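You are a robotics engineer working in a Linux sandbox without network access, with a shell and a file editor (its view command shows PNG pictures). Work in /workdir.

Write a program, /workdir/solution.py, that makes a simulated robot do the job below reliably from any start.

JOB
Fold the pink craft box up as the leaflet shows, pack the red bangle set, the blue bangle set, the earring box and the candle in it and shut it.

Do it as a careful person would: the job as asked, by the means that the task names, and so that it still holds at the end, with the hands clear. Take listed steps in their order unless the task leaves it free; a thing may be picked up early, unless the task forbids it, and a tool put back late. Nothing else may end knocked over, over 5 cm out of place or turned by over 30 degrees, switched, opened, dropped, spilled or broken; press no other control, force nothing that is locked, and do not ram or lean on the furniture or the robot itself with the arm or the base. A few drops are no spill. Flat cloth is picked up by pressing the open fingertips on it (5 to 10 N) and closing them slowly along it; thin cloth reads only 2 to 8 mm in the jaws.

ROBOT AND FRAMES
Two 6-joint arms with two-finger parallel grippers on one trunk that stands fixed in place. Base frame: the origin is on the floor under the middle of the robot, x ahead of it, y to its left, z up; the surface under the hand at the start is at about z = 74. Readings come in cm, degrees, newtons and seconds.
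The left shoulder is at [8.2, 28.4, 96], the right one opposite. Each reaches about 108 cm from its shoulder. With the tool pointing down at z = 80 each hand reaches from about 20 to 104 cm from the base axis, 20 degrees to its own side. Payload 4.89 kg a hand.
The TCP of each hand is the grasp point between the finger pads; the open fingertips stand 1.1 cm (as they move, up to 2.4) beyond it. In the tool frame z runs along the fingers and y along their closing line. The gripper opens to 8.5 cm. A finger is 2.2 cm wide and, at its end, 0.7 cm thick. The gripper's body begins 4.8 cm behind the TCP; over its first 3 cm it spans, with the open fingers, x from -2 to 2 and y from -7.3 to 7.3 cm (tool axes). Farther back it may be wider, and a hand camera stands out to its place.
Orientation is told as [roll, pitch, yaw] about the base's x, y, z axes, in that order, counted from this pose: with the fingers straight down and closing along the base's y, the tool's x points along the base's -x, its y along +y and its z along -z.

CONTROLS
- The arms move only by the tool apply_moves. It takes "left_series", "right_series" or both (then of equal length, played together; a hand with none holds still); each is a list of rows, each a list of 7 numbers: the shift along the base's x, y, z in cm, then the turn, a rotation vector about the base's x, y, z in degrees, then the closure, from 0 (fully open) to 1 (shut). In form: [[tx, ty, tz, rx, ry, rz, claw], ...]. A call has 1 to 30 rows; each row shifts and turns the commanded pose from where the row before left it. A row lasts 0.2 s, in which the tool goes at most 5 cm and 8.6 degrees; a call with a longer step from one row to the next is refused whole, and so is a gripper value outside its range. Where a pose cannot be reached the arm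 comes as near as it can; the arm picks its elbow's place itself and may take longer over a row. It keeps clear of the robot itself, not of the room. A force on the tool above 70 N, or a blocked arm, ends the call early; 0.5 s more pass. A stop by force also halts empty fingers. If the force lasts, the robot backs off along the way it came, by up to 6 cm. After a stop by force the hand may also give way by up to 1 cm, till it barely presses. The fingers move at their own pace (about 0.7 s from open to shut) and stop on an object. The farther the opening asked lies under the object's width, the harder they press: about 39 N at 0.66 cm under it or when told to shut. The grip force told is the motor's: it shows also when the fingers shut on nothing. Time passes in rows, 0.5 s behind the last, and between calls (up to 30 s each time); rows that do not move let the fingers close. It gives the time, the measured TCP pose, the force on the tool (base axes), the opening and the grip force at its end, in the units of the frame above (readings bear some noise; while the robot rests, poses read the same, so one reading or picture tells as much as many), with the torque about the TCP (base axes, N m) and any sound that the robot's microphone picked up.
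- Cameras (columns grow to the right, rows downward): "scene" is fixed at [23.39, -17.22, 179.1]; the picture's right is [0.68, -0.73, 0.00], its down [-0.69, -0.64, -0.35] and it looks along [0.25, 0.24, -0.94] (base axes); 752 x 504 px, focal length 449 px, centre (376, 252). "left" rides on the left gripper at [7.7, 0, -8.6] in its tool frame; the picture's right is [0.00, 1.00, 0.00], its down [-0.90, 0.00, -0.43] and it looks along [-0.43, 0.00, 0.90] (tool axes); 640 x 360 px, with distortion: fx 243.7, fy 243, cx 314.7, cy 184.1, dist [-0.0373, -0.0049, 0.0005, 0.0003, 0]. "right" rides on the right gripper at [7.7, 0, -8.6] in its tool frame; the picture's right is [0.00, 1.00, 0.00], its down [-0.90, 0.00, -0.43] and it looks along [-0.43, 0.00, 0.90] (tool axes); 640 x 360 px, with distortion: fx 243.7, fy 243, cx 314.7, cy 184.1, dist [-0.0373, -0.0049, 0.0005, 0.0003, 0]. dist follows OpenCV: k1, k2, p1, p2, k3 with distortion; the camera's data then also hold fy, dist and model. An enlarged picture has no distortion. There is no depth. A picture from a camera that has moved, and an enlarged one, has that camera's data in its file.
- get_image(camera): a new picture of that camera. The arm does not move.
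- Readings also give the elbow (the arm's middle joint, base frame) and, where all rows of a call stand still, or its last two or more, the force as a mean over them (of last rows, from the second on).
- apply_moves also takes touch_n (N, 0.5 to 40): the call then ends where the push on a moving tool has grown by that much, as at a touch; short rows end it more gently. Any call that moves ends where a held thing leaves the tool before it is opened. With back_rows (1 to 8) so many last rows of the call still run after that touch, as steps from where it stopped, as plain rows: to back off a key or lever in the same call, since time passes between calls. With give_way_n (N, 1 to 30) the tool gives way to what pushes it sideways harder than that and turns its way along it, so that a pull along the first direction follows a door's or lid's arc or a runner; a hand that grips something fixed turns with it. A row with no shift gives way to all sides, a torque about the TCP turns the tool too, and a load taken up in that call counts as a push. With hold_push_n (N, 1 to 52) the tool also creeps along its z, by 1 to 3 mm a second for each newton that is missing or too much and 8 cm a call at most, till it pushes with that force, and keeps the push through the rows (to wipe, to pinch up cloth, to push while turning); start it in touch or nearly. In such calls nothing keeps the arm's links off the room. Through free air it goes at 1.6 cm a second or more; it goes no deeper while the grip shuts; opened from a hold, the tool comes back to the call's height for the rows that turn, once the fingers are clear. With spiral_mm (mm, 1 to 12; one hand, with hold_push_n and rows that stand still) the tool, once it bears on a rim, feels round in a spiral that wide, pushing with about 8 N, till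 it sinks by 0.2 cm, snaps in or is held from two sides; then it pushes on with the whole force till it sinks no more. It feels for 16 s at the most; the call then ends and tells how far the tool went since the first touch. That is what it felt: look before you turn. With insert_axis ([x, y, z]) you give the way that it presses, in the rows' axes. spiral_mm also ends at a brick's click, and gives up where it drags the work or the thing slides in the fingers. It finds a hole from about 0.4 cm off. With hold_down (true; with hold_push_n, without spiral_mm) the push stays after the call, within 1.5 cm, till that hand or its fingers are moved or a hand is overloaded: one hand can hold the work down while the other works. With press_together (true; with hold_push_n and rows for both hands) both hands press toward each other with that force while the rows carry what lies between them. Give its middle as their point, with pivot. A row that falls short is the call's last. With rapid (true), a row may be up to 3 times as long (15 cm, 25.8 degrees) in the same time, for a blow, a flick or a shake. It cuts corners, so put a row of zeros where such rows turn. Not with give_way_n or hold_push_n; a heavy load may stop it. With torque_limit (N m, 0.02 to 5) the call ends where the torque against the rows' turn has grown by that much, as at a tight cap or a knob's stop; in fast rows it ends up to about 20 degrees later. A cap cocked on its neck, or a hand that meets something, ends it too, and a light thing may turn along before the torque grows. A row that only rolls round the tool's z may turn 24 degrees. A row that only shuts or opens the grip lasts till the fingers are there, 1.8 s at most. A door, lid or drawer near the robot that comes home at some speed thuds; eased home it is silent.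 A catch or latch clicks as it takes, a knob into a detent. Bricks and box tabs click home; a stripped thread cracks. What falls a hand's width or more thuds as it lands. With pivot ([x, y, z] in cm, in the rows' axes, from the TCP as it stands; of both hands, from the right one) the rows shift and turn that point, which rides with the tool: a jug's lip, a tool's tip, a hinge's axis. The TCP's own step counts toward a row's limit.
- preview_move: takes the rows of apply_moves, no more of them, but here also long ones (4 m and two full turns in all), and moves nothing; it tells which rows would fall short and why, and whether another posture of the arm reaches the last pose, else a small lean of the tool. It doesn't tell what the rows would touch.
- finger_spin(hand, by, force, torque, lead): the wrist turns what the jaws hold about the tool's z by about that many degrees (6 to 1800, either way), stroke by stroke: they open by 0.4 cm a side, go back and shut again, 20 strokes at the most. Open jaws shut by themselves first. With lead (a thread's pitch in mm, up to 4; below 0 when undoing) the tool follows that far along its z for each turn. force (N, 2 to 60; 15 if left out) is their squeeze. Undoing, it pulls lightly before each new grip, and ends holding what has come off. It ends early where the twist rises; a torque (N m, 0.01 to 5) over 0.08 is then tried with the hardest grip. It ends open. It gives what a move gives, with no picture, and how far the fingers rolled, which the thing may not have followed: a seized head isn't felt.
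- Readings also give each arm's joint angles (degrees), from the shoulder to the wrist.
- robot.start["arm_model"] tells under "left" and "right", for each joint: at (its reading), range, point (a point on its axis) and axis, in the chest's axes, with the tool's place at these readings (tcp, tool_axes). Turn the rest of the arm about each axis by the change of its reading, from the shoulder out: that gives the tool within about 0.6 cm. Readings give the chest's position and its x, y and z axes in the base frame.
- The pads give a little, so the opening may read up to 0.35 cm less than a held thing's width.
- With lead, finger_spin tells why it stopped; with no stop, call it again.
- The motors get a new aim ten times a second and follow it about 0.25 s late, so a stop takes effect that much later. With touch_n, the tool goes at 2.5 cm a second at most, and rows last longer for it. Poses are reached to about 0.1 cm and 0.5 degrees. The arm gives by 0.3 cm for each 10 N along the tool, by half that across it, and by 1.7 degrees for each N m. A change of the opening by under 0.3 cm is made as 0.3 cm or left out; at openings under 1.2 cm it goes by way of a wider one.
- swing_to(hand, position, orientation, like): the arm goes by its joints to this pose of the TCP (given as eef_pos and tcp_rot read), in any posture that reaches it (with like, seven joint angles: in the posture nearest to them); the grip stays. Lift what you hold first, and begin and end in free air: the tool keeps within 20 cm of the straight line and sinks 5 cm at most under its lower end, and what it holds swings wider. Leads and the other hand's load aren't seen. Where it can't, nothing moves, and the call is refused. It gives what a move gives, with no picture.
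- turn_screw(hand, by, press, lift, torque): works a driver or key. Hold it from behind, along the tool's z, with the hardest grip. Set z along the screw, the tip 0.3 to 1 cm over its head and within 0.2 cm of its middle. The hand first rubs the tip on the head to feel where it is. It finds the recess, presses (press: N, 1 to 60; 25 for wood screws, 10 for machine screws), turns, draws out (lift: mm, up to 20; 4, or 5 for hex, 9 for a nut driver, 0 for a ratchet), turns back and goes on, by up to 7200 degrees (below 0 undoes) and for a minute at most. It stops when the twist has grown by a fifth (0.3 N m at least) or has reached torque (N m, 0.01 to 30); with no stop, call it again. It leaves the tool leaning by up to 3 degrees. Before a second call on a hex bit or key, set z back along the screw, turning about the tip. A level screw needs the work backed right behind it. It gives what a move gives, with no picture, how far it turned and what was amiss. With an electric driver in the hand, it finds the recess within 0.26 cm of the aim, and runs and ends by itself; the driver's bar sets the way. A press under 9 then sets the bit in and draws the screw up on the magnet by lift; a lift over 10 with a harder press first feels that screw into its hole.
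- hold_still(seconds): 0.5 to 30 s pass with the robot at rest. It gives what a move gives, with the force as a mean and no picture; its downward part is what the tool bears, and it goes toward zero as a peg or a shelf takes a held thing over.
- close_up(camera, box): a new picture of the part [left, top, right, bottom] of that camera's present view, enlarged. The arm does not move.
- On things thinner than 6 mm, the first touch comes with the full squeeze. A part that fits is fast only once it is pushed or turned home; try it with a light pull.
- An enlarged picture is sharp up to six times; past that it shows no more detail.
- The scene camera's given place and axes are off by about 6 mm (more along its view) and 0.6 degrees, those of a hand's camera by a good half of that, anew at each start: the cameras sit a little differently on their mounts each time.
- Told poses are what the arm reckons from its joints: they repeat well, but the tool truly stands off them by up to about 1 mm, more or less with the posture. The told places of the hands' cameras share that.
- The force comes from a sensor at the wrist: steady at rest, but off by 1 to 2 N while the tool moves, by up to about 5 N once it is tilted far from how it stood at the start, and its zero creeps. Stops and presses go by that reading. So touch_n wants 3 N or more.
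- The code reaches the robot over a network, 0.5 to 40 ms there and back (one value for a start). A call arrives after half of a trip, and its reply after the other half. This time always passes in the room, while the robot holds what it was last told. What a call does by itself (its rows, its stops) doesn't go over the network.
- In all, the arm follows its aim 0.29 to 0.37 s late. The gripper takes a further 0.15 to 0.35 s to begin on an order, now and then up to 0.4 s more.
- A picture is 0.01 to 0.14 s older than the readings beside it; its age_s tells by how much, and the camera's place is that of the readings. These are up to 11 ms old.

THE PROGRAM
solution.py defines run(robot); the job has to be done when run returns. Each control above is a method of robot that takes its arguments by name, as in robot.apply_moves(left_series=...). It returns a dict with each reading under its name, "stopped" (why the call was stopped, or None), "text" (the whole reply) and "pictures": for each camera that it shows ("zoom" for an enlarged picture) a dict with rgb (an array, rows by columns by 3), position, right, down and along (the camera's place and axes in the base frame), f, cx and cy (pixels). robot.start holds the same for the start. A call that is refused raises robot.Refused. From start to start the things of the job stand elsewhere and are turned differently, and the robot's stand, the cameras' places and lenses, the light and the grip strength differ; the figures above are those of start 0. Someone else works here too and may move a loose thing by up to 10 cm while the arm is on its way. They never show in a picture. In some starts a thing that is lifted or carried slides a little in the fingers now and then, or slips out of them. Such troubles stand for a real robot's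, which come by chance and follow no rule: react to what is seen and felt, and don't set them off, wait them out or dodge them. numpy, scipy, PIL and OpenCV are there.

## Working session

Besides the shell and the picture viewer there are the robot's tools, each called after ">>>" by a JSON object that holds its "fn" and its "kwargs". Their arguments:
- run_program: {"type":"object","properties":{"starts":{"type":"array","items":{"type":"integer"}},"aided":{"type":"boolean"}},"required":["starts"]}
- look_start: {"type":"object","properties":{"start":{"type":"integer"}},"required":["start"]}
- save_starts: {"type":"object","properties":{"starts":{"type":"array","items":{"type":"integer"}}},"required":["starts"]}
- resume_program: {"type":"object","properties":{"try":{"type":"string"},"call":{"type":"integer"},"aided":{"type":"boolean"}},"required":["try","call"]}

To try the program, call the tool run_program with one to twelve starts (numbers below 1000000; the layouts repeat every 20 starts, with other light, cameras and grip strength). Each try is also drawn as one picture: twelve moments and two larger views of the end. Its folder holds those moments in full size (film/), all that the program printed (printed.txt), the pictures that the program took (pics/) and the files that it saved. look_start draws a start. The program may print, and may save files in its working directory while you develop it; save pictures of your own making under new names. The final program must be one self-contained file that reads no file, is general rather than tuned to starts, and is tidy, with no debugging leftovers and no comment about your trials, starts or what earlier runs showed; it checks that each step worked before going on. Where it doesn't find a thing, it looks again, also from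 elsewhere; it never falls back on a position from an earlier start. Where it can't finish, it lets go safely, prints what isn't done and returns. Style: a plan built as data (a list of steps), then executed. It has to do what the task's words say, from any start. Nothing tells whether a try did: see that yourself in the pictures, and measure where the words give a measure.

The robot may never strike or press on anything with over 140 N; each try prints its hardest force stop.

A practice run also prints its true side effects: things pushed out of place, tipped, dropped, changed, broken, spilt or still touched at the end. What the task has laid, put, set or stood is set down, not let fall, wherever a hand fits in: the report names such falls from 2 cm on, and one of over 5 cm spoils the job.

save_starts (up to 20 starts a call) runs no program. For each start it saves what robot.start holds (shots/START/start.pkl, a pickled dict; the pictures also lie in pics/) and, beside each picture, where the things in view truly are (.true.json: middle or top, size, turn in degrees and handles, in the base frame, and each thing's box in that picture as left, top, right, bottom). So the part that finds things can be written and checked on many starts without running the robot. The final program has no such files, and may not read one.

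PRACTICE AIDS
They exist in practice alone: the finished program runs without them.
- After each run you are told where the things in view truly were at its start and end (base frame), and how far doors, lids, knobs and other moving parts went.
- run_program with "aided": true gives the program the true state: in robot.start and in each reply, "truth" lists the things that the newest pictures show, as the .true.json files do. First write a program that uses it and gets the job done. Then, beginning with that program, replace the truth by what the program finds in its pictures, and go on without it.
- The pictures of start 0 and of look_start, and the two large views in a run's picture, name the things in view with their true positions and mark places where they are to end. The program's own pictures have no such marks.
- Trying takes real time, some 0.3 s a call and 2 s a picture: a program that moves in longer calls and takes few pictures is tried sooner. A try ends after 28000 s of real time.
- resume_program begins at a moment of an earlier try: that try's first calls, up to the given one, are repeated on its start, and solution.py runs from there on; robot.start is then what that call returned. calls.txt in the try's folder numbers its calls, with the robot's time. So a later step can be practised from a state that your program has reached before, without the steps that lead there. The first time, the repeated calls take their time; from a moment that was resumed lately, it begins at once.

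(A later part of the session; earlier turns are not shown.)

```bash
cd /workdir && awk '/STEP 7/,/STEP 8/' runs/049_start47/log.txt | grep -v gift | cut -c1-230 | head -32; echo; awk '/STEP 7/,/STEP 8/' runs/049_start41/log.txt | grep -v gift | cut -c1-230 | head -64
```

```text
[129 237s] STEP 7 roll the inner wall over and lock its tabs real 485
[129 237s]  plan r [-16.68  -3.28  12.16 -15.   -10.    90.     5.2 ] l [ 7.33  0.   10.46 24.    0.    0.    8.52] 0.2s
[130 241s]    mv r 11 [  1.89 -43.53  21.96] F [0.57 0.82 0.3 ] w 0.0 24.2
[131 245s]    mv l 14 [ 7.37  0.02 10.44] F [-0.97 -0.84 -1.3 ] w 8.51 0.0
[132 248s]    mv r 12 [-16.68  -3.29  12.19] F [0.47 0.92 0.2 ] w 5.17 0.0
[135 248s]  look [] [41.74 10.7  -2.12] err [-0.05 -0.06  0.03] fw=42/42 wt=8/6 iw=25/28 ls=74/73 lfe=81 lbe=86/87 rs=73/73 rfe=83/84 rbe=89/88
[136 250s]    mv l 6 [ 7.4  -0.02  5.88] F [-0.36 -1.01  3.  ] w 8.57 1.1
[137 252s]    mv l 6 [7.41 0.   4.49] F [-0.37 -0.81  3.3 ] w 8.76 1.0
[138 254s]    mv l 6 [ 7.57 -0.05  4.08] F [ 0.03 -0.8  14.3 ] w 8.8 0.0
[139 255s]    mv r 4 [-16.8   -3.3    7.59] F [ 0.26  1.01 -0.1 ] w 5.17 0.0
[140 258s]    mv r 11 [-7.81 -3.19  6.93] F [-1.17  1.76  1.8 ] w 5.21 0.4
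[141 261s]    mv r 8 [-6.27 -3.36  6.33] F [ 0.38  0.61 13.1 ] w 3.88 3.4
[142 264s]    mv r 10 [-5.7  -3.45  5.84] F [ 5.87 -4.49 35.4 ] w 2.49 10.0
[143 266s]    mv r 7 [-6.65 -3.39  4.9 ] F [-0.42  0.58 11.2 ] w 1.27 19.6
[144 269s]    mv r 7 [-6.84 -3.36  4.78] F [-0.64  3.78  9.5 ] w 0.97 18.1
[145 271s]    mv l 4 [7.35 0.02 9.53] F [-0.78 -0.53 -1.8 ] w 8.51 0.1
[146 275s]    mv l 18 [-6.58  6.75 10.14] F [ 0.13 -0.9  -0.7 ] w 0.0 23.6
[147 276s]    mv l 3 [-6.61  6.76  8.1 ] F [-0.26 -1.21 -0.8 ] w 0.0 24.0
[148 278s] TEXT heard: click, click
[148 278s]    mv l 6 [-6.3   6.76  7.22] F [-1.73 -1.97 41.9 ] w 0.0 24.4
[149 280s] STOP stopped in row 3 (left hand): the force on the tool passed its limit at 70 N (the readings are from after the 
[149 280s]    mv r 3 [-6.9  -3.49  4.35] F [0.19 0.21 0.  ] w 1.48 0.1
[149 280s] TROUBLE stopped in row 3 (left hand): the force on the tool passed its limit at 70 N (the readings are from after the stop)
[150 281s]    mv l 2 [-6.24  6.82 11.18] F [ 0.14 -1.2  -1.5 ] w 0.0 0.1
[151 282s]    mv r 3 [-6.88 -3.46 11.37] F [ 0.67  0.73 -0.3 ] w 1.48 0.1
[154 282s]  look ['fw'] [41.62 11.44  2.02] err [-0.06  0.08 -0.33] fw=89/89 wt=74/93 iw=114/86 ls=89/90 lfe=77/90 lbe=87/86 rs=74/90 rfe=81/90 rbe=99/88
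[156 282s] STEP 7 roll the inner wall over and lock its tabs real 578
[156 282s]  plan r [-15.37  -3.28  12.16 -15.   -10.    90.     5.2 ] l [ 7.33  0.   10.46 24.    0.    0.    8.52] 0.2s
[157 285s]    mv r 4 [-15.41  -3.37  12.14] F [ 0.63  0.98 -0.5 ] w 5.24 0.1
[158 289s]    mv l 15 [ 7.33  0.04 10.42] F [-0.73 -0.77 -1.5 ] w 8.51 0.0
[161 289s]  look [] [41.67 11.46  2.24] err [-0.11  0.06 -0.49] fw=89/89 wt=73/93 iw=114/86 ls=90/90 lfe=78 lbe=87/86 rs=76/90 rfe=84/90 rbe=91/88
[162 291s]    mv l 6 [ 7.33 -0.01  5.66] F [-0.62 -0.58 -1.  ] w 8.51 0.0

[120 242s] STEP 7 roll the inner wall over and lock its tabs real 462
[120 242s]  plan r [-16.52  -3.28  12.16 -15.   -10.    90.     5.2 ] l [  7.05   0.    10.54   8.     0.   180.     8.52] 0.2s
[121 250s]    mv r 26 [-16.37  -3.21  12.06] F [ 0.5 -1.3 -0.9] w 5.28 0.0
[122 252s]    mv l 6 [ 7.08 -0.01 10.57] F [-0.81  0.26  0.3 ] w 8.48 0.1
[125 252s]  look [] [52.67 -4.66 38.52] err [ 0.04  0.01 -0.03] fw=44/42 wt=8/31 iw=25/4 ls=69/70 lfe=84 lbe=89/89 rs=69/68 rfe=84/83 rbe=87/87
[126 254s]    mv l 6 [ 7.07 -0.04  5.92] F [-0.5   0.01  4.5 ] w 8.6 1.4
[127 256s]    mv l 6 [ 7.   -0.06  4.47] F [-0.81 -1.02  6.5 ] w 8.8 0.0
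[128 258s]    mv l 6 [ 7.07 -0.07  4.  ] F [-0.47  1.01 15.5 ] w 8.8 0.1
[129 259s]    mv r 4 [-16.65  -3.22   7.62] F [ 0.18 -1.55 -0.3 ] w 5.28 0.2
[130 262s]    mv r 11 [-7.88 -3.12  6.97] F [-1.37 -2.36 -0.4 ] w 5.28 0.0
[131 264s]    mv r 8 [-6.39 -3.28  6.06] F [0.92 0.67 5.2 ] w 3.8 1.3
[132 267s] STOP stopped in row 10 (right hand): the held thing left the tool; the commanded pose is now the measured one
[132 267s]    mv r 10 [-6.15 -3.39  4.62] F [ 2.37 -0.23  0.1 ] w 2.32 2.6
[133 268s]    mv r 2 [-6.19 -3.41  4.45] F [ 2.51 -0.21  5.8 ] w 2.28 2.1
[134 270s]    mv r 7 [-6.44 -3.35  4.51] F [7.39 3.19 1.6 ] w 2.2 17.1
[135 272s]    mv r 7 [-6.72 -3.37  4.52] F [4.42 0.57 3.9 ] w 1.84 14.2
[135 272s] TROUBLE the inner wall does not come down
[136 274s]    mv l 3 [ 7.03 -0.01  9.2 ] F [-0.52  0.15 -0.1 ] w 8.48 0.0
[137 277s]    mv r 3 [-6.79 -3.39  4.64] F [ 0.69 -0.42  2.  ] w 2.84 0.4
[138 278s]    mv r 3 [-6.91 -3.39 10.9 ] F [ 0.   -0.64 -0.8 ] w 2.92 1.7
[142 278s]  look ['fw'] [52.67 -4.66 38.52] err  fw=90/87 wt=70/73 iw=110/62 ls=69/87 lfe=84/89 lbe=89/85 rs=69/87 rfe=84/89 rbe=87/82
[142 278s] STEP 7 roll the inner wall over and lock its tabs real 532
[142 278s]  plan r [-15.37  -3.28  12.16 -15.   -10.    90.     5.2 ] l [  7.05   0.    10.54   8.     0.   180.     8.52] 0.4s
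[143 283s]    mv r 4 [-15.35  -3.27  12.22] F [ 0.22 -1.33 -0.8 ] w 5.16 0.0
[144 284s]    mv l 2 [ 6.97 -0.   10.52] F [-0.63  0.5  -0.2 ] w 8.48 0.1
[147 284s]  look [] [51.88 -6.   38.18] err [0.08 0.04 0.07] fw=92/51 wt=70/52 iw=110/43 ls=73/74 lfe=84/84 lbe=85/85 rs=74 rfe=85/83 rbe=83/82
[147 284s]  plan r [-15.37  -3.28  12.16 -15.   -10.    90.     5.2 ] l [  7.05   0.    10.54   8.     0.   180.     8.52] 0.3s
[148 286s]    mv r 2 [-15.36  -3.31  12.11] F [ 0.26 -0.97 -0.9 ] w 5.16 0.0
[149 287s]    mv l 2 [ 7.08  0.02 10.52] F [-0.64 -0.01  0.2 ] w 8.48 0.1
[152 287s]  look [] [51.84 -6.   38.24] err [ 0.09  0.01 -0.12] fw=93/51 wt=70/52 iw=110/43 ls=73/74 lfe=87 lbe=84/85 rs=74/73 rfe=86/83 rbe=82/82
[153 290s]    mv l 6 [ 7.08 -0.11  5.95] F [-0.38  0.17  4.3 ] w 8.52 0.3
[154 292s]    mv l 6 [ 7.11 -0.05  4.45] F [-0.45 -0.41  6.4 ] w 8.8 0.2
[155 293s]    mv l 6 [ 7.21 -0.09  4.26] F [-0.39  2.09 16.7 ] w 8.8 0.0
[156 296s]    mv r 8 [-6.13 -3.42  8.17] F [-0.14 -0.66  1.1 ] w 3.2 0.2
[157 300s]    mv r 18 [-6.21 -3.39  4.67] F [ 0.34 -1.03  8.7 ] w 4.12 6.0
[158 302s]    mv r 7 [-6.68 -3.41  4.58] F [-0.2 -0.1  3.2] w 4.16 6.3
[159 304s]    mv r 7 [-6.97 -3.41  4.45] F [-1.01 -1.12  2.2 ] w 4.08 6.3
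[159 304s] TROUBLE the inner wall does not come down
[160 305s]    mv l 3 [ 7.05 -0.04  9.13] F [-0.95  0.24  0.4 ] w 8.48 0.0
[161 307s]    mv r 3 [-6.94 -3.42  4.5 ] F [-0.48 -0.77  3.2 ] w 5.72 1.1
[162 309s]    mv r 3 [-6.92 -3.42 10.78] F [-1.   -0.62 -0.6 ] w 5.04 0.0
[165 309s]  look ['fw'] [52.88 -5.49 39.5 ] err [ 0.03  0.07 -0.2 ] fw=46/40 wt=24/52 iw=64/43 ls=72/74 lfe=86/84 lbe=89/89 rs=74/73 rfe=86/83 rbe=88/87
[167 309s] STEP 7 roll the inner wall over and lock its tabs real 599
[167 309s]  plan r [-15.37  -3.28  12.16 -15.   -10.    90.     5.2 ] l [  7.33   0.    10.46  24.     0.   180.     8.52] 0.2s
[168 316s]    mv r 4 [-15.29  -3.32  12.17] F [ 0.3  -0.89 -0.5 ] w 5.04 0.1
[169 317s]    mv l 4 [ 7.34  0.02 10.46] F [-0.99 -0.74  0.1 ] w 8.48 0.1
[172 317s]  look [] [52.84 -5.43 39.41] err [ 0.03 -0.   -0.09] fw=41/40 wt=28/52 iw=67/43 ls=74/74 lfe=85 lbe=89/89 rs=74/73 rfe=85/83 rbe=87/87
[173 319s]    mv l 6 [ 7.37 -0.06  5.83] F [-0.99 -0.74  5.  ] w 8.56 0.3
[174 321s]    mv l 6 [ 7.33 -0.02  4.47] F [-0.76 -0.93  6.  ] w 8.8 0.1
[175 323s]    mv l 6 [ 7.43 -0.11  4.17] F [-0.89  0.34 16.4 ] w 8.8 0.0
[176 324s]    mv r 4 [-15.5   -3.19   6.92] F [-0.21 -1.51 -0.8 ] w 5.04 0.0
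[177 327s]    mv r 10 [-7.85 -3.14  6.86] F [-1.73 -1.95 -1.4 ] w 5.08 0.8
[178 329s]    mv r 8 [-6.51 -3.27  5.7 ] F [-1.02 -1.24  0.9 ] w 3.6 0.0
[179 332s]    mv r 10 [-6.3  -3.35  4.43] F [-0.84 -2.28  4.2 ] w 2.32 2.6
[180 334s]    mv r 7 [-6.7  -3.36  4.48] F [2.32 0.3  1.6 ] w 1.24 15.0
[181 336s]    mv r 7 [-6.88 -3.37  4.38] F [-0.36 -1.39  1.9 ] w 0.92 13.0
[182 338s]    mv l 4 [ 7.29  0.05 10.71] F [-0.96 -0.38  0.2 ] w 8.48 0.1
[183 341s]    mv l 14 [-6.5   6.71 10.17] F [-1.08  0.11  1.  ] w 0.0 16.8
[184 342s]    mv l 3 [-6.67  6.75  8.09] F [-0.9   0.48  1.1 ] w 0.0 17.1
[185 345s] TEXT heard: click, click
[185 345s]    mv l 6 [-6.59  6.72  7.26] F [-2.48  8.64 43.1 ] w 0.0 11.4
[186 346s]    mv r 3 [-6.94 -3.29  4.35] F [ 0.1  -0.34 -0.2 ] w 1.48 0.0
[187 348s]    mv l 2 [-6.61  6.73  8.28] F [-0.95  0.26  0.7 ] w 0.0 17.0
[188 349s]    mv l 2 [-6.6   6.76 12.37] F [-1.    0.83  0.8 ] w 0.0 17.0
```

```bash
cd /workdir && for r in 049_start41 049_start44; do awk '/STEP 6/,/STEP 7/' runs/$r/log.txt | grep -v gift | cut -c1-200 | head -32; done; for r in runs/04[089]_start*; do echo -n "${r#runs/} "; awk '/STEP 7/{f=1} f&&/ look/{print $0; exit}' $r/log.txt | grep -o 'fw=.*iw=\S*' | tr '\n' ' '; echo; done | paste - - 
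```

```text
[98 185s] STEP 6 raise the front wall real 350
[98 185s]  plan r [-14.6    0.     8.58  -4.5    0.   -90.     6.  ] l [  5.95   0.     8.75  38.     0.   180.     0.  ] 15.8s
[99 206s]    mv r 15 [-14.61  -0.06   8.68] F [-0.17 -0.37  0.2 ] w 6.0 0.1
[100 209s]    mv l 15 [ 5.91 -0.05  8.8 ] F [-0.66 -1.14 -0.4 ] w 0.0 16.6
[103 209s]  look [] [52.32 -4.7  38.4 ] err [ 0.12 -0.01  0.35] ls=68/70 lfe=84/84 lbe=87/89 rs=67/68 rfe=85/83 rbe=84/87
[104 212s]    mv l 6 [6.   0.06 3.25] F [-0.59 -1.06  0.4 ] w 0.0 18.0
[105 213s]    mv l 6 [6.03 0.04 2.71] F [-5.62  5.47 33.6 ] w 0.0 10.9
[106 215s]    mv r 4 [-14.71   0.1    2.69] F [ 0.07 -0.56  0.5 ] w 6.0 0.0
[107 217s]    mv r 8 [-14.7    0.02   1.84] F [-0.19 -0.24 -0.1 ] w 6.0 0.0
[108 218s]    mv r 4 [-13.98   0.03   2.12] F [-0.58 -0.56  0.  ] w 6.0 0.0
[109 220s]    mv r 3 [-13.49   0.05   1.99] F [-7.9  -0.63  0.4 ] w 6.2 4.5
[110 221s]    mv r 2 [-13.38   0.05   1.98] F [-11.64  -1.49   0.6 ] w 6.28 6.4
[111 225s]    mv r 19 [-11.28   0.05   7.42] F [ 0.41 -0.45 -0.4 ] w 6.04 0.0
[112 230s]    mv r 20 [-12.12   0.05   5.04] F [-2.1  -1.52  0.7 ] w 1.64 0.8
[113 232s]    mv r 3 [-12.05   0.03   5.13] F [1.57 0.54 1.7 ] w 0.32 15.7
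[114 237s]    mv r 22 [-9.76 -0.    8.91] F [ 2.38 -2.14 -4.5 ] w 0.28 16.2
[115 239s]    mv r 3 [-9.76 -0.02  8.82] F [-0.26 -0.81 -0.2 ] w 3.8 0.0
[116 240s]    mv r 3 [-9.8  -0.02 13.87] F [-0.42 -0.69 -0.5 ] w 3.8 0.0
[117 242s]    mv l 4 [5.57 0.06 9.96] F [-0.77 -1.3  -0.7 ] w 0.0 16.5
[120 242s]  look ['fw'] [52.57 -4.56 38.61] err [ 0.07 -0.13 -0.09] fw=42/42 wt=9/31 iw=27/4 ls=70/70 lfe=83/84 lbe=89/89 rs=66/68 rfe=83/83 rbe=84/87
[120 242s] STEP 7 roll the inner wall over and lock its tabs real 462
[97 183s] STEP 6 raise the front wall real 349
[97 183s]  plan r [-14.6    0.     8.58  -4.5    0.   -90.     6.  ] l [  5.95   0.     8.75  38.     0.   180.     0.  ] 1.9s
[98 190s]    mv r 14 [-14.58  -0.06   8.66] F [ 0.35 -0.5  -0.2 ] w 6.03 0.0
[99 193s]    mv l 15 [5.92 0.13 8.81] F [0.79 1.48 0.2 ] w 0.0 22.5
[102 193s]  look [] [51.14 -0.95 45.5 ] err [-0.05  0.12  0.17] ls=70/70 lfe=85/84 lbe=88/88 rs=73/74 rfe=84/83 rbe=87/87
[103 196s]    mv l 6 [ 5.97 -0.05  3.25] F [0.85 0.7  1.5 ] w 0.0 22.5
[104 197s]    mv l 6 [ 6.01 -0.04  2.73] F [-4.31  8.81 34.4 ] w 0.0 18.8
[105 199s]    mv r 4 [-14.64   0.1    2.67] F [ 0.63 -0.36  0.3 ] w 6.03 0.0
[106 201s]    mv r 8 [-14.61   0.06   1.87] F [ 0.28 -0.14 -0.2 ] w 6.03 0.1
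[107 203s]    mv r 4 [-13.97  -0.01   2.05] F [-0.35  0.07  0.  ] w 6.03 0.1
[108 204s]    mv r 3 [-13.59  -0.04   1.99] F [-7.57 -0.15  1.6 ] w 6.21 4.1
[109 205s]    mv r 2 [-13.48  -0.06   1.97] F [-10.83  -0.68   2.  ] w 6.24 5.7
[110 210s]    mv r 20 [-11.39  -0.02   7.39] F [ 0.35 -0.22 -0.4 ] w 6.03 0.1
[111 214s]    mv r 20 [-12.21  -0.01   5.03] F [-1.78 -1.33  0.5 ] w 1.68 0.8
[112 216s]    mv r 3 [-12.32  -0.01   4.99] F [-5.23 -0.24  1.7 ] w 0.27 23.9
[113 221s]    mv r 22 [-9.91 -0.03  8.88] F [ 1.62 -0.93 -2.5 ] w 0.27 24.0
[114 223s]    mv r 3 [-9.95  0.    8.91] F [ 0.21 -0.21  0.6 ] w 3.81 0.0
[115 224s]    mv r 3 [-9.89 -0.07 13.89] F [ 0.28 -0.29  0.2 ] w 3.81 0.1
[116 226s]    mv l 4 [ 5.65 -0.03 10.04] F [0.08 0.78 0.5 ] w 0.0 22.8
[119 226s]  look ['fw'] [51.41 -0.86 45.3 ] err [-0.09  0.06  0.09] fw=40/42 wt=9/6 iw=28/29 ls=70/70 lfe=84/84 lbe=89/88 rs=72/73 rfe=82/83 rbe=88/87
[119 226s] STEP 7 roll the inner wall over and lock its tabs real 442
040_start0 fw=43/43 wt=8/6 iw=26/28 	040_start1 fw=45/43 wt=7/5 iw=25/30 
040_start10 fw=43/43 wt=8/7 iw=26/27 	040_start2 fw=42/42 wt=9/4 iw=26/30 
040_start4 fw=43/43 wt=9/4 iw=26/31 	040_start6 fw=42/43 wt=9/8 iw=26/26 
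040_start7 fw=41/42 wt=8/6 iw=26/29 	040_start9 fw=44/42 wt=7/10 iw=25/24 
048_start23 fw=42/42 wt=8/3 iw=26/32 	048_start25 fw=44/42 wt=7/7 iw=25/27 
048_start28 fw=44/42 wt=8/30 iw=25/4 	048_start31 fw=44/42 wt=8/21 iw=25/14 
048_start32 fw=44/42 wt=7/6 iw=25/28 	048_start33 fw=44/41 wt=8/30 iw=25/5 
048_start34 fw=43/42 wt=8/8 iw=26/26 	048_start35 fw=43/42 wt=8/8 iw=25/26 
048_start36 fw=43/42 wt=7/8 iw=25/26 	048_start37 fw=41/43 wt=9/3 iw=26/31 
048_start38 fw=43/43 wt=8/6 iw=26/28 	048_start39 fw=43/42 wt=7/6 iw=25/28 
049_start40 fw=43/43 wt=9/5 iw=26/30 	049_start41 fw=44/42 wt=8/31 iw=25/4 
049_start42 fw=43/43 wt=9/4 iw=26/31 	049_start43 fw=43/42 wt=8/6 iw=25/28 
049_start44 fw=42/42 wt=8/6 iw=26/29 	049_start46 fw=43/43 wt=8/6 iw=26/28 
049_start47 fw=42/42 wt=8/6 iw=25/28 	049_start48 fw=44/43 wt=8/11 iw=25/23 
049_start50 fw=42/43 wt=8/5 iw=26/29 	049_start54 fw=41/42 wt=9/6 iw=27/29 
049_start56 fw=45/42 wt=8/29 iw=25/6 	049_start58 fw=42/42 wt=8/7 iw=25/27 
```

```bash
cd /workdir && awk '/STEP 7/,/STEP 8/' runs/048_start33/log.txt | grep -v gift | cut -c1-200 | head -20;  awk '/STEP 10/,/STEP 11/' runs/049_start41/log.txt | grep -v gift | cut -c1-200 | head -44
```

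```text
[118 228s] STEP 7 roll the inner wall over and lock its tabs real 441
[118 228s]  plan l [-16.63   3.28  12.16 -15.    10.   -90.     5.2 ] r [  7.05   0.    10.54   8.     0.   180.     8.52] 0.1s
[119 230s]    mv l 4 [-16.6    3.26  12.27] F [-0.65 -1.01 -0.3 ] w 5.21 0.0
[120 234s]    mv r 14 [ 7.13 -0.   10.6 ] F [0.18 0.47 0.1 ] w 8.52 0.1
[123 234s]  look [] [ 45.64  -3.92 -15.76] err [-0.03 -0.06 -0.08] fw=44/41 wt=8/30 iw=25/5 ls=73/73 lfe=84/83 lbe=87/87 rs=68/70 rfe=78 rbe=87/88
[124 236s]    mv r 6 [7.07 0.01 5.91] F [0.14 0.25 4.5 ] w 8.57 0.8
[125 238s]    mv r 6 [7.08 0.04 4.56] F [ 1.35 -0.35  5.6 ] w 8.76 0.2
[126 240s]    mv r 6 [7.13 0.12 4.19] F [ 0.01 -1.87 17.3 ] w 8.76 0.0
[127 241s]    mv l 4 [-16.66   3.25   7.54] F [-0.88 -0.56 -0.2 ] w 5.21 0.0
[128 244s]    mv l 11 [-7.78  3.17  6.88] F [-3.62 -0.81 -0.1 ] w 5.21 0.0
[129 247s]    mv l 8 [-6.29  3.33  5.98] F [-1.35 -0.38  6.2 ] w 3.89 1.4
[130 249s] STOP stopped in row 10 (left hand): the held thing left the tool; the commanded pose is now the measured one
[130 249s]    mv l 10 [-6.    3.44  4.49] F [ 0.91 -0.26  0.3 ] w 2.4 4.7
[131 251s]    mv l 2 [-6.01  3.45  4.48] F [4.53 0.14 5.1 ] w 2.4 4.7
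[132 253s]    mv l 7 [-6.41  3.43  4.59] F [ 6.69 -1.23  2.4 ] w 2.33 20.9
[133 255s]    mv l 7 [-6.81  3.42  4.6 ] F [ 1.03 -0.33  6.2 ] w 1.8 24.7
[133 255s] TROUBLE the inner wall does not come down
[134 257s]    mv l 3 [-6.82  3.41  4.69] F [ 0.63 -0.76  1.5 ] w 2.88 0.6
[135 258s]    mv l 3 [-6.94  3.44 10.88] F [-0.55 -0.26 -0.9 ] w 2.83 0.0
[136 260s]    mv r 3 [7.01 0.02 9.22] F [ 0.19  0.78 -0.3 ] w 8.52 0.1
[221 403s] STEP 10 fold the right wing real 766
[221 403s]  plan r [17.7  -9.4   8.58  0.   -4.5   0.    6.  ] l [ 17.7    4.18   8.8    0.    30.   -90.     0.  ] 9.5s
[222 419s]    mv r 18 [17.67 -9.44  8.56] F [-0.54 -0.98 -0.3 ] w 5.96 0.1
[223 421s]    mv l 7 [17.69  4.21  8.77] F [-1.    0.04  1.4 ] w 0.0 16.8
[226 421s]  look [] [49.37 -8.44 39.11] err [ 0.41 -0.06  0.03] floor=37 fw=90 wt=90/92 iw=90 bw=38/37 ls=90/91 lfe=90 lbe=89/88 rs=90/91 rfe=90 rbe=87/87
[227 423s]    mv l 6 [17.68  4.14  3.31] F [-0.98  0.54  2.  ] w 0.0 17.0
[228 425s]    mv l 6 [17.67  4.2   2.77] F [-4.87  5.89 39.2 ] w 0.0 11.2
[229 427s]    mv r 4 [17.66 -9.46  3.15] F [-3.26 -1.47 11.4 ] w 6.16 2.7
[230 428s]    mv r 8 [17.71 -9.45  3.18] F [-0.39  0.32  4.3 ] w 6.04 0.2
[230 428s] TROUBLE the finger does not get down beside the card
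[231 430s]    mv l 4 [17.65  4.16  9.38] F [-1.17  0.31  1.1 ] w 0.0 17.0
[232 431s]    mv r 4 [17.7  -9.47 10.71] F [-0.5  -0.62 -0.8 ] w 6.0 0.0
[235 431s]  look ['floor', 'rw'] [49.42 -8.39 39.15] err [ 0.36 -0.1   0.08] floor=37 fw=90 wt=90/92 iw=90 bw=37/37 ls=90/91 lfe=90 lbe=89/88 rs=90/91 rfe=90 rbe=87/87 rw=-1/0
[237 431s] STEP 10 fold the right wing real 823
[237 431s]  plan r [21.7  -9.4   8.58  0.   -4.5   0.    6.  ] l [ 20.87   3.83   8.8  -21.21  21.21 -90.     0.  ] 11.0s
[238 446s]    mv r 3 [21.7  -9.38  8.53] F [-0.58 -0.56  0.2 ] w 6.0 0.0
[239 447s]    mv l 5 [20.87  3.87  8.8 ] F [-1.3   1.57  1.3 ] w 0.0 16.9
[242 447s]  look [] [49.33 -8.4  39.  ] err [ 0.43 -0.14  0.24] floor=36 fw=90 wt=90/92 iw=90 bw=36/37 ls=90/91 lfe=90 lbe=88/88 rs=90/91 rfe=90 rbe=87/87
[243 449s]    mv l 6 [20.85  3.83  3.24] F [-1.26  1.15  1.5 ] w 0.0 17.1
[244 451s]    mv l 6 [20.81  3.86  2.63] F [-3.23  7.77 38.1 ] w 0.0 16.6
[245 453s]    mv r 4 [21.74 -9.47  3.18] F [-1.49 -0.73  8.7 ] w 6.12 1.8
[246 454s]    mv r 8 [21.71 -9.39  3.2 ] F [-1.32  0.43  3.5 ] w 6.0 0.3
[246 454s] TROUBLE the finger does not get down beside the card
[247 455s]    mv l 4 [20.84  3.89  9.37] F [-1.01  1.46  1.3 ] w 0.0 17.3
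[248 457s]    mv r 4 [21.73 -9.43 10.62] F [-0.36 -0.61 -0.5 ] w 6.0 0.1
[251 457s]  look ['floor', 'rw'] [49.35 -8.42 39.08] err [ 0.44 -0.14  0.19] floor=36 fw=90 wt=90/92 iw=90 bw=37/37 ls=90/91 lfe=90 lbe=88/88 rs=90/91 rfe=90 rbe=86/87 rw=-1/0
[253 457s] STEP 10 fold the right wing real 878
[253 457s]  plan r [17.7  -9.4   8.58  0.   -4.5   0.    6.  ] l [ 18.53   3.83   8.8   21.21  21.21 -90.     0.  ] 7.2s
[254 467s]    mv r 3 [17.76 -9.46  8.67] F [ 0.01 -0.14  0.  ] w 6.0 0.0
[255 469s]    mv l 7 [18.56  3.81  8.8 ] F [-0.48 -0.9   1.1 ] w 0.0 17.1
[258 469s]  look [] [49.53 -8.38 39.21] err [ 0.28 -0.06  0.05] floor=37 fw=90 wt=90/92 iw=90 bw=37/37 ls=90/91 lfe=90 lbe=90/88 rs=90/91 rfe=90 rbe=88/87 rw=-2/0
[259 471s]    mv l 6 [18.54  3.8   3.22] F [-0.91 -0.8   1.2 ] w 0.0 17.3
[260 473s]    mv l 6 [18.57  3.8   2.64] F [-6.24  5.48 37.8 ] w 0.0 11.6
[261 475s]    mv r 4 [17.7  -9.35  2.66] F [-0.27 -0.81  0.2 ] w 6.0 0.1
[262 477s]    mv r 8 [17.72 -9.34  2.05] F [-0.59  0.22  2.2 ] w 5.96 0.1
[263 478s]    mv r 5 [17.65 -8.39  1.99] F [-0.48 -7.87  0.1 ] w 6.16 3.5
[264 480s]    mv r 2 [17.71 -8.26  2.09] F [  0.61 -14.44  -0.3 ] w 6.32 7.0
[265 484s]    mv r 16 [17.69 -7.99  5.81] F [ 0.01 -0.14 -0.5 ] w 6.0 0.1
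[266 486s]    mv r 6 [ 17.64 -14.21   5.76] F [-0.21 -0.73 -0.2 ] w 0.0 17.0
[267 493s]    mv r 30 [17.73 -6.38  2.85] F [-1.18 -0.97  5.1 ] w 0.0 17.0
[268 493s]    mv r 1 [17.74 -6.37  2.84] F [-0.79 -1.29  4.9 ] w 0.0 17.0
[269 497s]    mv r 14 [ 17.63 -10.56   9.82] F [-0.18 -1.01 -0.5 ] w 0.0 16.9
[270 498s]    mv l 4 [18.59  3.49  9.69] F [-1.05 -0.82  0.9 ] w 0.0 16.8
[273 498s]  look ['rw'] [49.55 -8.38 39.19] err [ 0.29 -0.02 -0.11] floor=37 fw=90 wt=90/92 iw=90 bw=37/37 ls=90/91 lfe=90 lbe=89/88 rs=90/91 rfe=90 rbe=89/87 rw=94/94
```

```bash
cd /workdir && awk '/STEP 7/,0' runs/049_start54/log.txt | grep -v gift | cut -c1-200 | sed -n '1,60p' | tail -42; echo; awk '/STEP 8/,/STEP 10/' runs/049_start56/log.txt | grep -v gift | cut -c1-200 | head -36
```

```text
[136 247s]    mv l 5 [-6.96 -3.41  4.27] F [-1.    3.17  8.8 ] w 0.93 24.7
[137 248s]    mv l 5 [-6.95 -3.41  4.24] F [-3.39  3.44 18.1 ] w 0.93 25.4
[138 250s]    mv l 5 [-6.94 -3.4   4.22] F [-6.68  3.88 29.9 ] w 0.93 25.3
[139 252s] TEXT heard: click, click
[139 252s]    mv l 5 [-6.92 -3.38  3.84] F [-6.53  2.72 30.9 ] w 0.96 25.7
[140 254s]    mv l 3 [-6.93 -3.43  3.88] F [0.39 0.31 0.1 ] w 1.57 0.0
[141 255s]    mv r 2 [-6.62  7.3   7.98] F [ 3.37 -0.38  0.7 ] w 0.0 23.7
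[142 256s]    mv r 2 [-6.61  7.27 12.08] F [ 3.17 -0.28  0.9 ] w 0.0 23.4
[143 258s]    mv l 3 [-6.89 -3.34  3.83] F [0.7  0.56 0.3 ] w 2.56 0.1
[144 259s]    mv l 4 [-6.93 -3.33 11.85] F [ 0.44  0.09 -0.5 ] w 2.56 0.0
[147 259s]  look ['fw'] [ 45.28   9.23 -38.14] err [ 0.11 -0.09 -0.19] fw=90/89 wt=92/90 iw=91/89 ls=90/91 lfe=90/90 lbe=84/84 rs=91/91 rfe=91/90 rbe=85/85
[147 259s] STEP 8 make room at the back real 518
[147 259s]  plan l [ 0.   -7.99 10.49  0.    0.88  0.    2.6 ] 0.0s
[147 259s] TROUBLE no free way for the right hand
[148 261s]    mv l 2 [-6.67 -3.55 14.81] F [ 0.39  0.31 -0.7 ] w 2.56 0.0
[149 262s]    mv r 2 [-6.35  6.99 15.05] F [ 4.15 -0.43  0.4 ] w 0.0 23.0
[152 262s]  look [] [ 45.28   9.2  -38.19] err [ 0.07 -0.07 -0.25] fw=90/89 wt=90/90 iw=90/89 ls=90/91 lfe=90/90 lbe=85/84 rs=90/91 rfe=90 rbe=85/85
[154 262s] STEP 8 make room at the back real 528
[154 262s]  plan l [ 0.    8.15 10.49  0.    0.    0.    2.6 ] 0.0s
[154 262s] TROUBLE no free way for the right hand
[155 264s]    mv l 2 [-6.75 -3.54 17.77] F [ 0.15  0.62 -0.2 ] w 2.56 0.0
[156 265s]    mv r 2 [-6.37  7.03 18.03] F [ 2.75 -0.26  1.  ] w 0.0 23.8
[159 265s]  look [] [ 45.31   9.19 -38.28] err [ 0.05 -0.09 -0.16] fw=90/89 wt=90/90 iw=90/89 ls=90/91 lfe=90/90 lbe=85/84 rs=90/91 rfe=90 rbe=85/85
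[161 265s] STEP 8 make room at the back real 539
[161 265s]  plan r [  0.    -8.15  10.49   0.     0.   180.     2.6 ] 0.0s
[161 265s] TROUBLE no free way for the left hand
[162 267s]    mv l 2 [-6.79 -3.59 20.85] F [ 0.45  0.23 -0.3 ] w 2.56 0.0
[163 268s]    mv r 2 [-6.41  7.01 21.08] F [ 3.45 -0.34  0.3 ] w 0.0 23.3
[166 268s]  look [] [ 45.29   9.18 -38.19] err [ 0.06 -0.07 -0.24] fw=90/89 wt=90/90 iw=90/89 ls=90/91 lfe=90/90 lbe=85/84 rs=90/91 rfe=90 rbe=85/85
[168 268s] STEP 8 make room at the back real 548
[168 268s]  plan r [ 0.   -8.15 10.49  0.    0.    0.    2.6 ] 0.0s
[168 268s] TROUBLE no free way for the left hand
[169 270s]    mv l 2 [-6.79 -3.56 23.81] F [ 0.44  0.09 -0.2 ] w 2.56 0.0
[170 271s]    mv r 2 [-6.42  7.07 24.  ] F [ 3.15 -1.09  0.8 ] w 0.0 24.2
[173 271s]  look [] [ 45.28   9.16 -38.16] err [ 0.08 -0.04 -0.17] fw=90/89 wt=90/90 iw=90/89 ls=90/91 lfe=90/90 lbe=83/84 rs=90/91 rfe=90 rbe=85/85
[175 271s] STEP 8 make room at the back real 559
[175 271s]  plan l [ 0.   -8.15 10.49  0.    0.    0.    2.6 ] 0.0s
[175 271s] TROUBLE no free way for the right hand
[176 273s]    mv l 2 [-6.79 -3.52 26.84] F [-0.12  0.8  -0.1 ] w 2.56 0.1
[177 274s]    mv r 2 [-6.44  7.   27.06] F [ 3.06 -0.65  0.9 ] w 0.0 23.5
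[180 274s]  look [] [ 45.27   9.2  -38.23] err [ 0.08 -0.07 -0.21] fw=90/89 wt=90/90 iw=90/89 ls=90/91 lfe=90/90 lbe=82/84 rs=90/91 rfe=90 rbe=84/85
[182 274s] END real 569

[143 260s] STEP 8 make room at the back real 508
[143 260s]  plan l [ 0.   -7.86 10.49  0.    1.6   0.    2.6 ] 0.0s
[144 264s]    mv r 10 [ 15.32 -35.85  21.95] F [-1.03 -0.   -0.2 ] w 0.0 27.1
[145 267s]    mv l 14 [-0.02 -7.84 10.45] F [-0.89 -0.04  0.  ] w 2.55 0.0
[148 267s]  look [] [ 46.17   5.65 -29.23] err [-0.02  0.16  0.07] fw=90/89 wt=90/93 iw=90/86 ls=90/91 lfe=90/90 lbe=86/84 rs=90/92 rfe=90/90 rbe=87/87
[149 269s]    mv l 4 [ 0.02 -7.98  4.93] F [-0.42  0.34 -0.1 ] w 2.55 0.0
[150 271s]    mv l 3 [ 0.03 -7.98  4.94] F [-0.58  0.02  0.2 ] w 0.3 28.9
[151 273s]    mv l 10 [-4.42 -8.11  4.97] F [-0.72  0.06 -0.2 ] w 0.3 29.4
[152 275s]    mv l 3 [ 0.02 -8.11  4.97] F [-0.49 -0.16 -0.2 ] w 2.59 0.1
[153 276s]    mv l 4 [-4.37 -8.11 10.46] F [-0.62 -0.12 -0.3 ] w 2.59 0.0
[156 276s]  look ['floor'] [ 42.36   7.89 -28.81] err [-0.09 -0.04 -0.35] floor=-1 fw=90/89 wt=90/93 iw=90/86 bw=16/0 ls=90/91 lfe=90/90 lbe=87/84 rs=90/91 rfe=90/90 rbe=87/87
[156 276s] STEP 9 fold the back wall real 540
[156 276s] TROUBLE there is no room for the hands
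[157 281s]    mv l 2 [-4.46 -8.16 13.5 ] F [-0.92 -0.39 -1.1 ] w 2.59 0.1
[158 282s]    mv r 2 [ 19.43 -36.    25.02] F [-0.49 -0.15  0.  ] w 0.0 27.0
[161 282s]  look ['floor'] [ 42.28   7.91 -29.04] err [-0.01 -0.02 -0.12] floor=1 fw=90/89 wt=90/93 iw=90/86 bw=1/0 ls=90/91 lfe=90/90 lbe=88/84 rs=90/91 rfe=90/90 rbe=87/87
[163 282s] STEP 9 fold the back wall real 557
[163 282s]  plan l [-5.46  0.    9.64 -5.09  0.   90.    6.  ] r [20.45  0.    8.75 38.    0.   90.    0.  ] 1.9s
[164 290s]    mv l 14 [-5.41  0.03  9.61] F [-0.78 -0.66 -0.1 ] w 5.99 0.1
[165 292s]    mv r 10 [20.48 -0.06  8.68] F [-2.3   1.47  1.3 ] w 0.0 27.2
[168 292s]  look [] [ 42.31   7.94 -29.03] err [-0.02 -0.04  0.16] fw=90/89 wt=90/93 iw=90/86 ls=90/91 lfe=90/90 lbe=85 rs=90/91 rfe=90/90 rbe=88
[169 295s]    mv r 6 [20.43  0.02  3.22] F [-1.89  1.35  1.2 ] w 0.0 27.4
[170 297s]    mv r 6 [20.46  0.03  2.32] F [-9.3 -5.5 36.7] w 0.0 27.4
[171 298s]    mv l 4 [-5.56 -0.09  4.63] F [-0.17 -0.32  0.  ] w 5.99 0.1
[172 300s]    mv l 7 [-4.24 -0.05  4.61] F [-10.03   0.15   1.2 ] w 6.14 4.9
[173 306s]    mv l 26 [12.18 -0.04 16.8 ] F [-1.56  0.96  3.4 ] w 6.14 0.8
[174 310s]    mv l 16 [-1.47 -0.02 17.64] F [-0.62 -0.12 -0.2 ] w 5.99 0.0
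[175 312s]    mv r 4 [20.46  0.04  9.53] F [-2.14  1.79  1.3 ] w 0.0 27.4
[178 312s]  look ['floor'] [ 42.43   8.03 -29.5 ] err [ 0.24 -0.17  0.75] floor=37 fw=90/89 wt=90/92 iw=90/87 bw=37/36 ls=90 lfe=90/90 lbe=87 rs=90 rfe=90/90 rbe=87
[178 312s] STEP 10 fold the right wing real 633
```

```bash
cd /workdir && awk '/STEP 17/,/STEP 18/' runs/049_start42/log.txt | cut -c1-170 | sed 's/fw=90.*//' | head -40; echo; awk '/STEP 17/,/STEP 18/' runs/049_start47/log.txt | cut -c1-170 | sed 's/fw=90.*//' | head -18; echo;  awk '/STEP 16/,/STEP 17/' runs/049_start48/log.txt | cut -c1-170 | sed 's/fw=90.*//' | head -20
```

```text
[293 528s] STEP 17 pack the candle real 1050
[293 528s]  plan r [  7.07 -22.83   8.84   0.     0.     0.     7.  ] 0.6s
[294 532s]    mv r 6 [  7.03 -22.78   8.9 ] F [-0.59  0.55  0.2 ] w 7.12 0.0
[295 532s]  gift candle 0 [  7.2  -22.83] 0.68 err [0.13 0.01] z 74.9 tilt 0  [295]
[296 534s]    mv r 4 [  7.21 -22.86   4.11] F [-0.96  0.37  0.  ] w 7.12 0.1
[297 535s]    mv r 4 [  7.19 -22.86   2.33] F [-0.49  0.11 -0.4 ] w 7.12 0.0
[298 537s]    mv r 3 [  7.18 -22.86   2.33] F [-0.77  0.14 -0.4 ] w 4.67 39.6
[299 538s]    mv r 3 [  7.18 -22.88   8.32] F [-0.59  0.55 -0.6 ] w 4.67 39.7
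[299 538s]  plan r [-3.1  -3.6   8.34  0.    0.    0.    0.  ] 0.0s
[300 542s]    mv l 13 [-23.25  23.43  21.97] F [-0.35  0.1   1.  ] w 5.79 0.1
[301 544s]    mv r 9 [-3.06 -3.63  8.29] F [-0.36 -0.04 -0.9 ] w 4.67 39.5
[305 544s]  look [] [ 44.95  -0.05 -39.82] err [-0.23 -0.12  0.12] 
[306 544s]  gift candle 5.9 [-3.13 -3.54] 0.66 err [ 0.28 -0.07] z 80.9 tilt 1  [306]
[307 546s]    mv r 1 [-3.12 -3.57  8.37] F [-0.47  0.26 -0.7 ] w 4.67 39.0
[308 549s]    mv r 19 [-3.11 -3.5   4.31] F [-0.29  0.67 -0.7 ] w 4.67 38.2
[308 549s] TROUBLE it does not come down on the floor of the box
[309 550s]    mv l 2 [-23.33  23.47  25.04] F [ 0.2  -0.09  0.5 ] w 5.79 0.0
[311 553s]    mv r 3 [-3.08 -3.58 11.13] F [-0.59  0.55 -0.7 ] w 4.67 38.3
[315 553s]  look [] [ 44.94  -0.06 -39.86] err [-0.22 -0.11  0.16] 
[317 553s]  gift red bangle set 0 [-2.15  3.27] 0.64 err [ 0.48 -0.08] z 75.2 tilt 0  [316, 317]
[317 553s]  gift red bangle set 0.3 [-2.38  3.17] 0.63 err [ 0.25 -0.  ] z 75.2 tilt 0  [316, 317]
[317 553s]  gift blue bangle set 0 [ 1.73 -3.03] 0.04 err [0.22 0.6 ] z 75.2 tilt 0  [316, 317]
[317 553s]  gift blue bangle set 0.3 [ 1.67 -2.69] 0.01 err [0.4 0.9] z 75.2 tilt 0  [316, 317]
[317 553s]  gift earring box 0 None 0.01  [316, 317]
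[317 553s]  gift earring box 0.3 None 0.01  [316, 317]
[317 553s] STEP 17 pack the candle real 1098
[317 553s]  plan r [ -3.1   -3.6    8.34   0.     0.   180.     0.  ] 0.0s
[318 560s]    mv r 25 [-3.09 -3.54  8.25] F [-0.32  0.38 -0.2 ] w 4.67 38.3
[321 560s]  look [] [ 44.53  -0.04 -39.91] err [0.11 0.14 0.21] 
[322 560s]  gift candle 5.9 [-2.8  -3.57] 0.59 err [-0.31 -0.19] z 80.9 tilt 6  [322]
[323 561s]    mv r 1 [-3.14 -3.62  8.39] F [-0.42  0.82 -0.7 ] w 4.67 38.2
[324 566s]    mv r 19 [-2.7  -3.58  2.75] F [-0.95  0.51  0.1 ] w 4.67 37.4
[325 567s]    mv r 3 [-2.7  -3.58  2.75] F [-0.78  0.78 -0.1 ] w 5.43 0.2
[326 568s]    mv r 3 [-2.72 -3.6   9.28] F [-0.49  0.9  -0.7 ] w 5.43 0.1
[327 568s]  gift candle 0 [-2.8  -3.79] 0.61 err [-0.25 -0.05] z 75.2 tilt 0  [327]
[327 568s]  gift candle 0.3 [-2.64 -3.79] 0.59 err [-0.13 -0.15] z 75.2 tilt 0  [327]
[327 568s] STEP 18 see that the red bangle set is still in real 1129

[344 590s] STEP 17 pack the candle real 1164
[344 590s]  plan r [ 20.37 -29.11   8.84   0.     0.     0.     7.  ] 0.6s
[345 594s]    mv r 7 [ 20.35 -29.11   8.82] F [0.01 0.2  0.8 ] w 7.05 0.0
[346 594s]  gift candle 0 [ 20.49 -29.73] 0.73 err [-0.01  0.02] z 74.9 tilt 0  [346]
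[347 596s]    mv r 4 [ 20.56 -29.75   4.14] F [0.32 0.59 0.6 ] w 7.05 0.0
[348 597s]    mv r 4 [ 20.56 -29.73   2.37] F [0.02 0.6  0.3 ] w 7.05 0.1
[349 599s]    mv r 3 [ 20.55 -29.73   2.4 ] F [-0.27  0.71  1.5 ] w 0.0 23.8
[349 599s] TROUBLE the fingers missed the candle
[350 600s]    mv l 2 [ 3.22  3.49 12.28] F [-0.15 -1.2  -0.3 ] w 5.83 0.1
[351 602s]    mv r 4 [ 20.52 -29.75  11.34] F [0.03 0.7  0.5 ] w 0.0 24.6
[354 602s]  look [] [33.14 11.45  2.53] err [-0.01  0.09 -0.42] 
[356 602s]  gift red bangle set 0 [-2.14  3.28] 0.42 err [ 0.05 -0.07] z 75.2 tilt 0  [355, 356]
[356 602s]  gift red bangle set 0.3 [-2.22  3.31] 0.58 err [-0.03 -0.04] z 75.2 tilt 0  [355, 356]
[356 602s]  gift blue bangle set 0 [ 3.02 -3.91] 0.74 err [ 0.22 -0.23] z 75.2 tilt 0  [355, 356]
[356 602s]  gift blue bangle set 0.3 [ 2.9  -3.79] 0.77 err [ 0.1  -0.11] z 75.2 tilt 0  [355, 356]
[356 602s]  gift earring box 0 [3.29 3.5 ] 0.93 err [ 0.26 -0.01] z 75.2 tilt 0 0.2 [355, 356]
[356 602s]  gift earring box 0.3 [3.16 3.5 ] 0.94 err [ 0.14 -0.02] z 75.2 tilt 0 1.0 [355, 356]
[356 602s]  gift candle 0 [ 10.96 -28.3 ] 0.79 err [ 0.04 -0.04] z 74.9 tilt 0  [355, 356]

[277 525s] STEP 16 pack the earring box real 1021
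[277 525s]  plan l [ 10.45  19.48   8.77   0.     0.   -76.23   7.4 ] 0.1s
[278 528s]    mv l 12 [10.43 19.48  8.78] F [-0.19  0.21 -0.5 ] w 7.45 0.0
[279 528s]  gift earring box 0 [10.49 19.19] 0.94 err [ 0.1  -0.09] z 74.9 tilt 0 0.3 [279]
[280 530s]    mv l 4 [10.47 19.22  4.02] F [0.51 0.16 0.2 ] w 7.45 0.1
[281 532s]    mv l 4 [10.49 19.2   2.28] F [-0.81 -0.14  0.  ] w 7.45 0.1
[282 534s]    mv l 3 [10.49 19.21  2.36] F [-1.7   0.12  4.4 ] w 0.0 18.6
[282 534s] TROUBLE the fingers missed the earring box
[283 535s]    mv l 4 [10.44 19.22 11.25] F [ 0.34  0.58 -0.4 ] w 0.0 18.3
[284 536s]    mv r 2 [ 2.66 -3.18 12.04] F [ 0.33  0.38 -0.5 ] w 6.15 0.0
[287 536s]  look [] [47.54 10.48  4.06] err [0.04 0.   0.08] 
[289 536s]  gift candle 0 [ -0.46 -31.38] 0.92 err [-0.   -0.16] z 74.9 tilt 0  [288, 289]
[289 536s]  gift red bangle set 0 [-5.66 -1.97] 0.32 err [-2.97 -5.39] z 75.2 tilt 0  [288, 289]
[289 536s]  gift red bangle set 0.3 [-2.42  3.27] 0.58 err [-0.1   0.07] z 75.2 tilt 0  [288, 289]
[289 536s]  gift blue bangle set 0 [ 2.88 -3.25] 0.7 err [ 0.14 -0.06] z 75.2 tilt 0  [288, 289]
[289 536s]  gift blue bangle set 0.3 [ 2.76 -3.25] 0.75 err [ 0.02 -0.07] z 75.2 tilt 0  [288, 289]
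[289 536s]  gift earring box 0 [12.23 24.58] 0.9 err [-0.01  0.06] z 74.9 tilt 0 -0.4 [288, 289]
[289 536s] STEP 16 pack the earring box real 1040
[289 536s]  plan l [ 12.23  24.58   8.77   0.     0.   -69.44   7.4 ] 0.0s
[290 539s]    mv l 3 [12.28 24.57  8.74] F [-0.22 -0.29 -0.4 ] w 7.45 0.0
```

```bash
cd /workdir && awk '/STEP 15/,/STEP 17/' runs/049_start42/log.txt | cut -c1-150 | sed 's/fw=90.*//' ; awk '/STEP 18/,/STEP 22/' runs/049_start42/log.txt | grep 'gift.*0.3 ' | cut -c1-150
```

```text
[259 480s] STEP 15 pack the blue bangle set real 974
[259 480s]  plan r [ 17.25 -21.23   8.69   0.     0.     0.     7.8 ] 0.4s
[260 486s]    mv r 22 [ 17.19 -21.33   8.67] F [-0.45  0.54  0.1 ] w 7.81 0.0
[261 486s]  gift blue bangle set 0 [ 17.34 -21.1 ] 0.74 err [ 0.28 -0.1 ] z 74.9 tilt 0  [261]
[262 487s]    mv r 4 [ 17.39 -21.05   4.  ] F [-0.47  0.26  0.  ] w 7.81 0.1
[263 488s]    mv r 4 [ 17.35 -21.09   2.21] F [-0.93  0.66  0.1 ] w 7.81 0.0
[264 490s]    mv r 3 [ 17.41 -21.06   2.18] F [-0.61  0.27 -0.3 ] w 5.57 38.7
[265 492s]    mv r 3 [ 17.4  -21.06   8.21] F [-0.24  0.45 -1.  ] w 5.57 38.9
[265 492s]  plan r [ 3.01 -3.2   8.19  0.    0.    0.    0.  ] 0.0s
[266 494s]    mv l 12 [-23.25  23.84  21.93] F [ 0.3  -0.53  0.4 ] w 6.23 0.0
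[267 497s]    mv r 9 [ 2.96 -3.2   8.15] F [-0.63  0.13 -0.3 ] w 5.57 38.8
[270 497s]  look [] [ 44.59   0.08 -40.07] err [ 0.13 -0.02  0.09] 
[271 497s]  gift blue bangle set 5.9 [ 3.32 -3.18] 0.76 err [ 0.28 -0.19] z 80.9 tilt 1  [271]
[272 498s]    mv r 1 [ 2.99 -3.19  8.24] F [-0.68  0.34 -0.8 ] w 5.57 39.2
[273 502s]    mv r 19 [ 2.58 -3.17  2.45] F [-0.59  0.55 -0.8 ] w 5.57 39.0
[274 504s]    mv r 3 [ 2.59 -3.18  2.45] F [-0.53  0.47 -0.4 ] w 6.23 0.0
[275 505s]    mv r 3 [ 2.57 -3.19  9.  ] F [-0.76  0.28 -1.  ] w 6.23 0.0
[276 505s]  gift blue bangle set 0 [ 2.69 -3.1 ] 0.73 err [ 0.34 -0.22] z 75.2 tilt 0  [276]
[276 505s]  gift blue bangle set 0.3 [ 2.56 -3.1 ] 0.77 err [ 0.25 -0.14] z 75.2 tilt 0  [276]
[276 505s] STEP 16 pack the earring box real 1013
[276 505s]  plan l [  1.23  25.61   8.77   0.     0.   -69.89   7.4 ] 0.1s
[277 508s]    mv l 11 [ 1.21 25.58  8.72] F [0.01 0.14 1.1 ] w 7.24 0.0
[278 508s]  gift earring box 0 [ 1.09 25.36] 0.93 err [-0.06 -0.02] z 74.9 tilt 0 -0.2 [278]
[279 510s]    mv l 4 [ 1.04 25.41  4.06] F [-0.18  0.37  0.9 ] w 7.24 0.1
[280 511s]    mv l 4 [ 1.07 25.42  2.27] F [ 0.27 -0.17  1.5 ] w 7.24 0.0
[281 513s]    mv l 3 [ 1.07 25.4   2.31] F [ 0.06 -0.08  1.4 ] w 5.04 39.2
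[282 514s]    mv l 3 [ 1.07 25.39  8.25] F [-0.23 -0.19  0.5 ] w 5.04 39.9
[282 514s]  plan l [3.79 3.5  8.27 0.   0.   0.   0.  ] 0.0s
[283 518s]    mv r 12 [ 19.28 -26.98  21.89] F [-0.5   0.75 -0.1 ] w 6.23 0.1
[284 520s]    mv l 10 [3.84 3.49 8.25] F [ 0.12 -0.29  0.4 ] w 5.04 39.6
[287 520s]  look [] [ 44.74   0.01 -40.12] err [-0.03 -0.06  0.15] 
[288 520s]  gift earring box 5.9 [3.82 3.42] 0.9 err [ 0.16 -0.13] z 80.9 tilt 0 -1.6 [288]
[289 521s]    mv l 1 [3.74 3.49 8.22] F [0.45 0.25 0.9 ] w 5.04 39.5
[290 526s]    mv l 19 [3.29 3.51 2.59] F [-0.08 -0.06  1.1 ] w 5.04 39.6
[291 527s]    mv l 3 [3.29 3.51 2.59] F [ 0.09 -0.58  1.1 ] w 5.79 0.1
[292 528s]    mv l 3 [3.24 3.49 9.09] F [-0.01 -0.14  0.7 ] w 5.79 0.1
[293 528s]  gift earring box 0 [3.58 3.49] 0.95 err [ 0.32 -0.23] z 75.2 tilt 0 -1.3 [293]
[293 528s]  gift earring box 0.3 [3.45 3.49] 0.94 err [ 0.22 -0.14] z 75.2 tilt 0 -0.5 [293]
[293 528s] STEP 17 pack the candle real 1050
[330 573s]  gift red bangle set 0.3 [-2.18  3.35] 0.59 err [0.01 0.03] z 75.2 tilt 0  [330]
[331 573s]  gift blue bangle set 0.3 [ 2.69 -3.5 ] 0.69 err [ 0.05 -0.15] z 75.2 tilt 0  [331]
[332 573s]  gift earring box 0.3 [3.51 3.64] 0.94 err [ 0.15 -0.1 ] z 75.2 tilt 0 -0.8 [332]
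[333 573s]  gift candle 0.3 [-2.65 -3.56] 0.64 err [0.01 0.03] z 75.2 tilt 0  [333]
```

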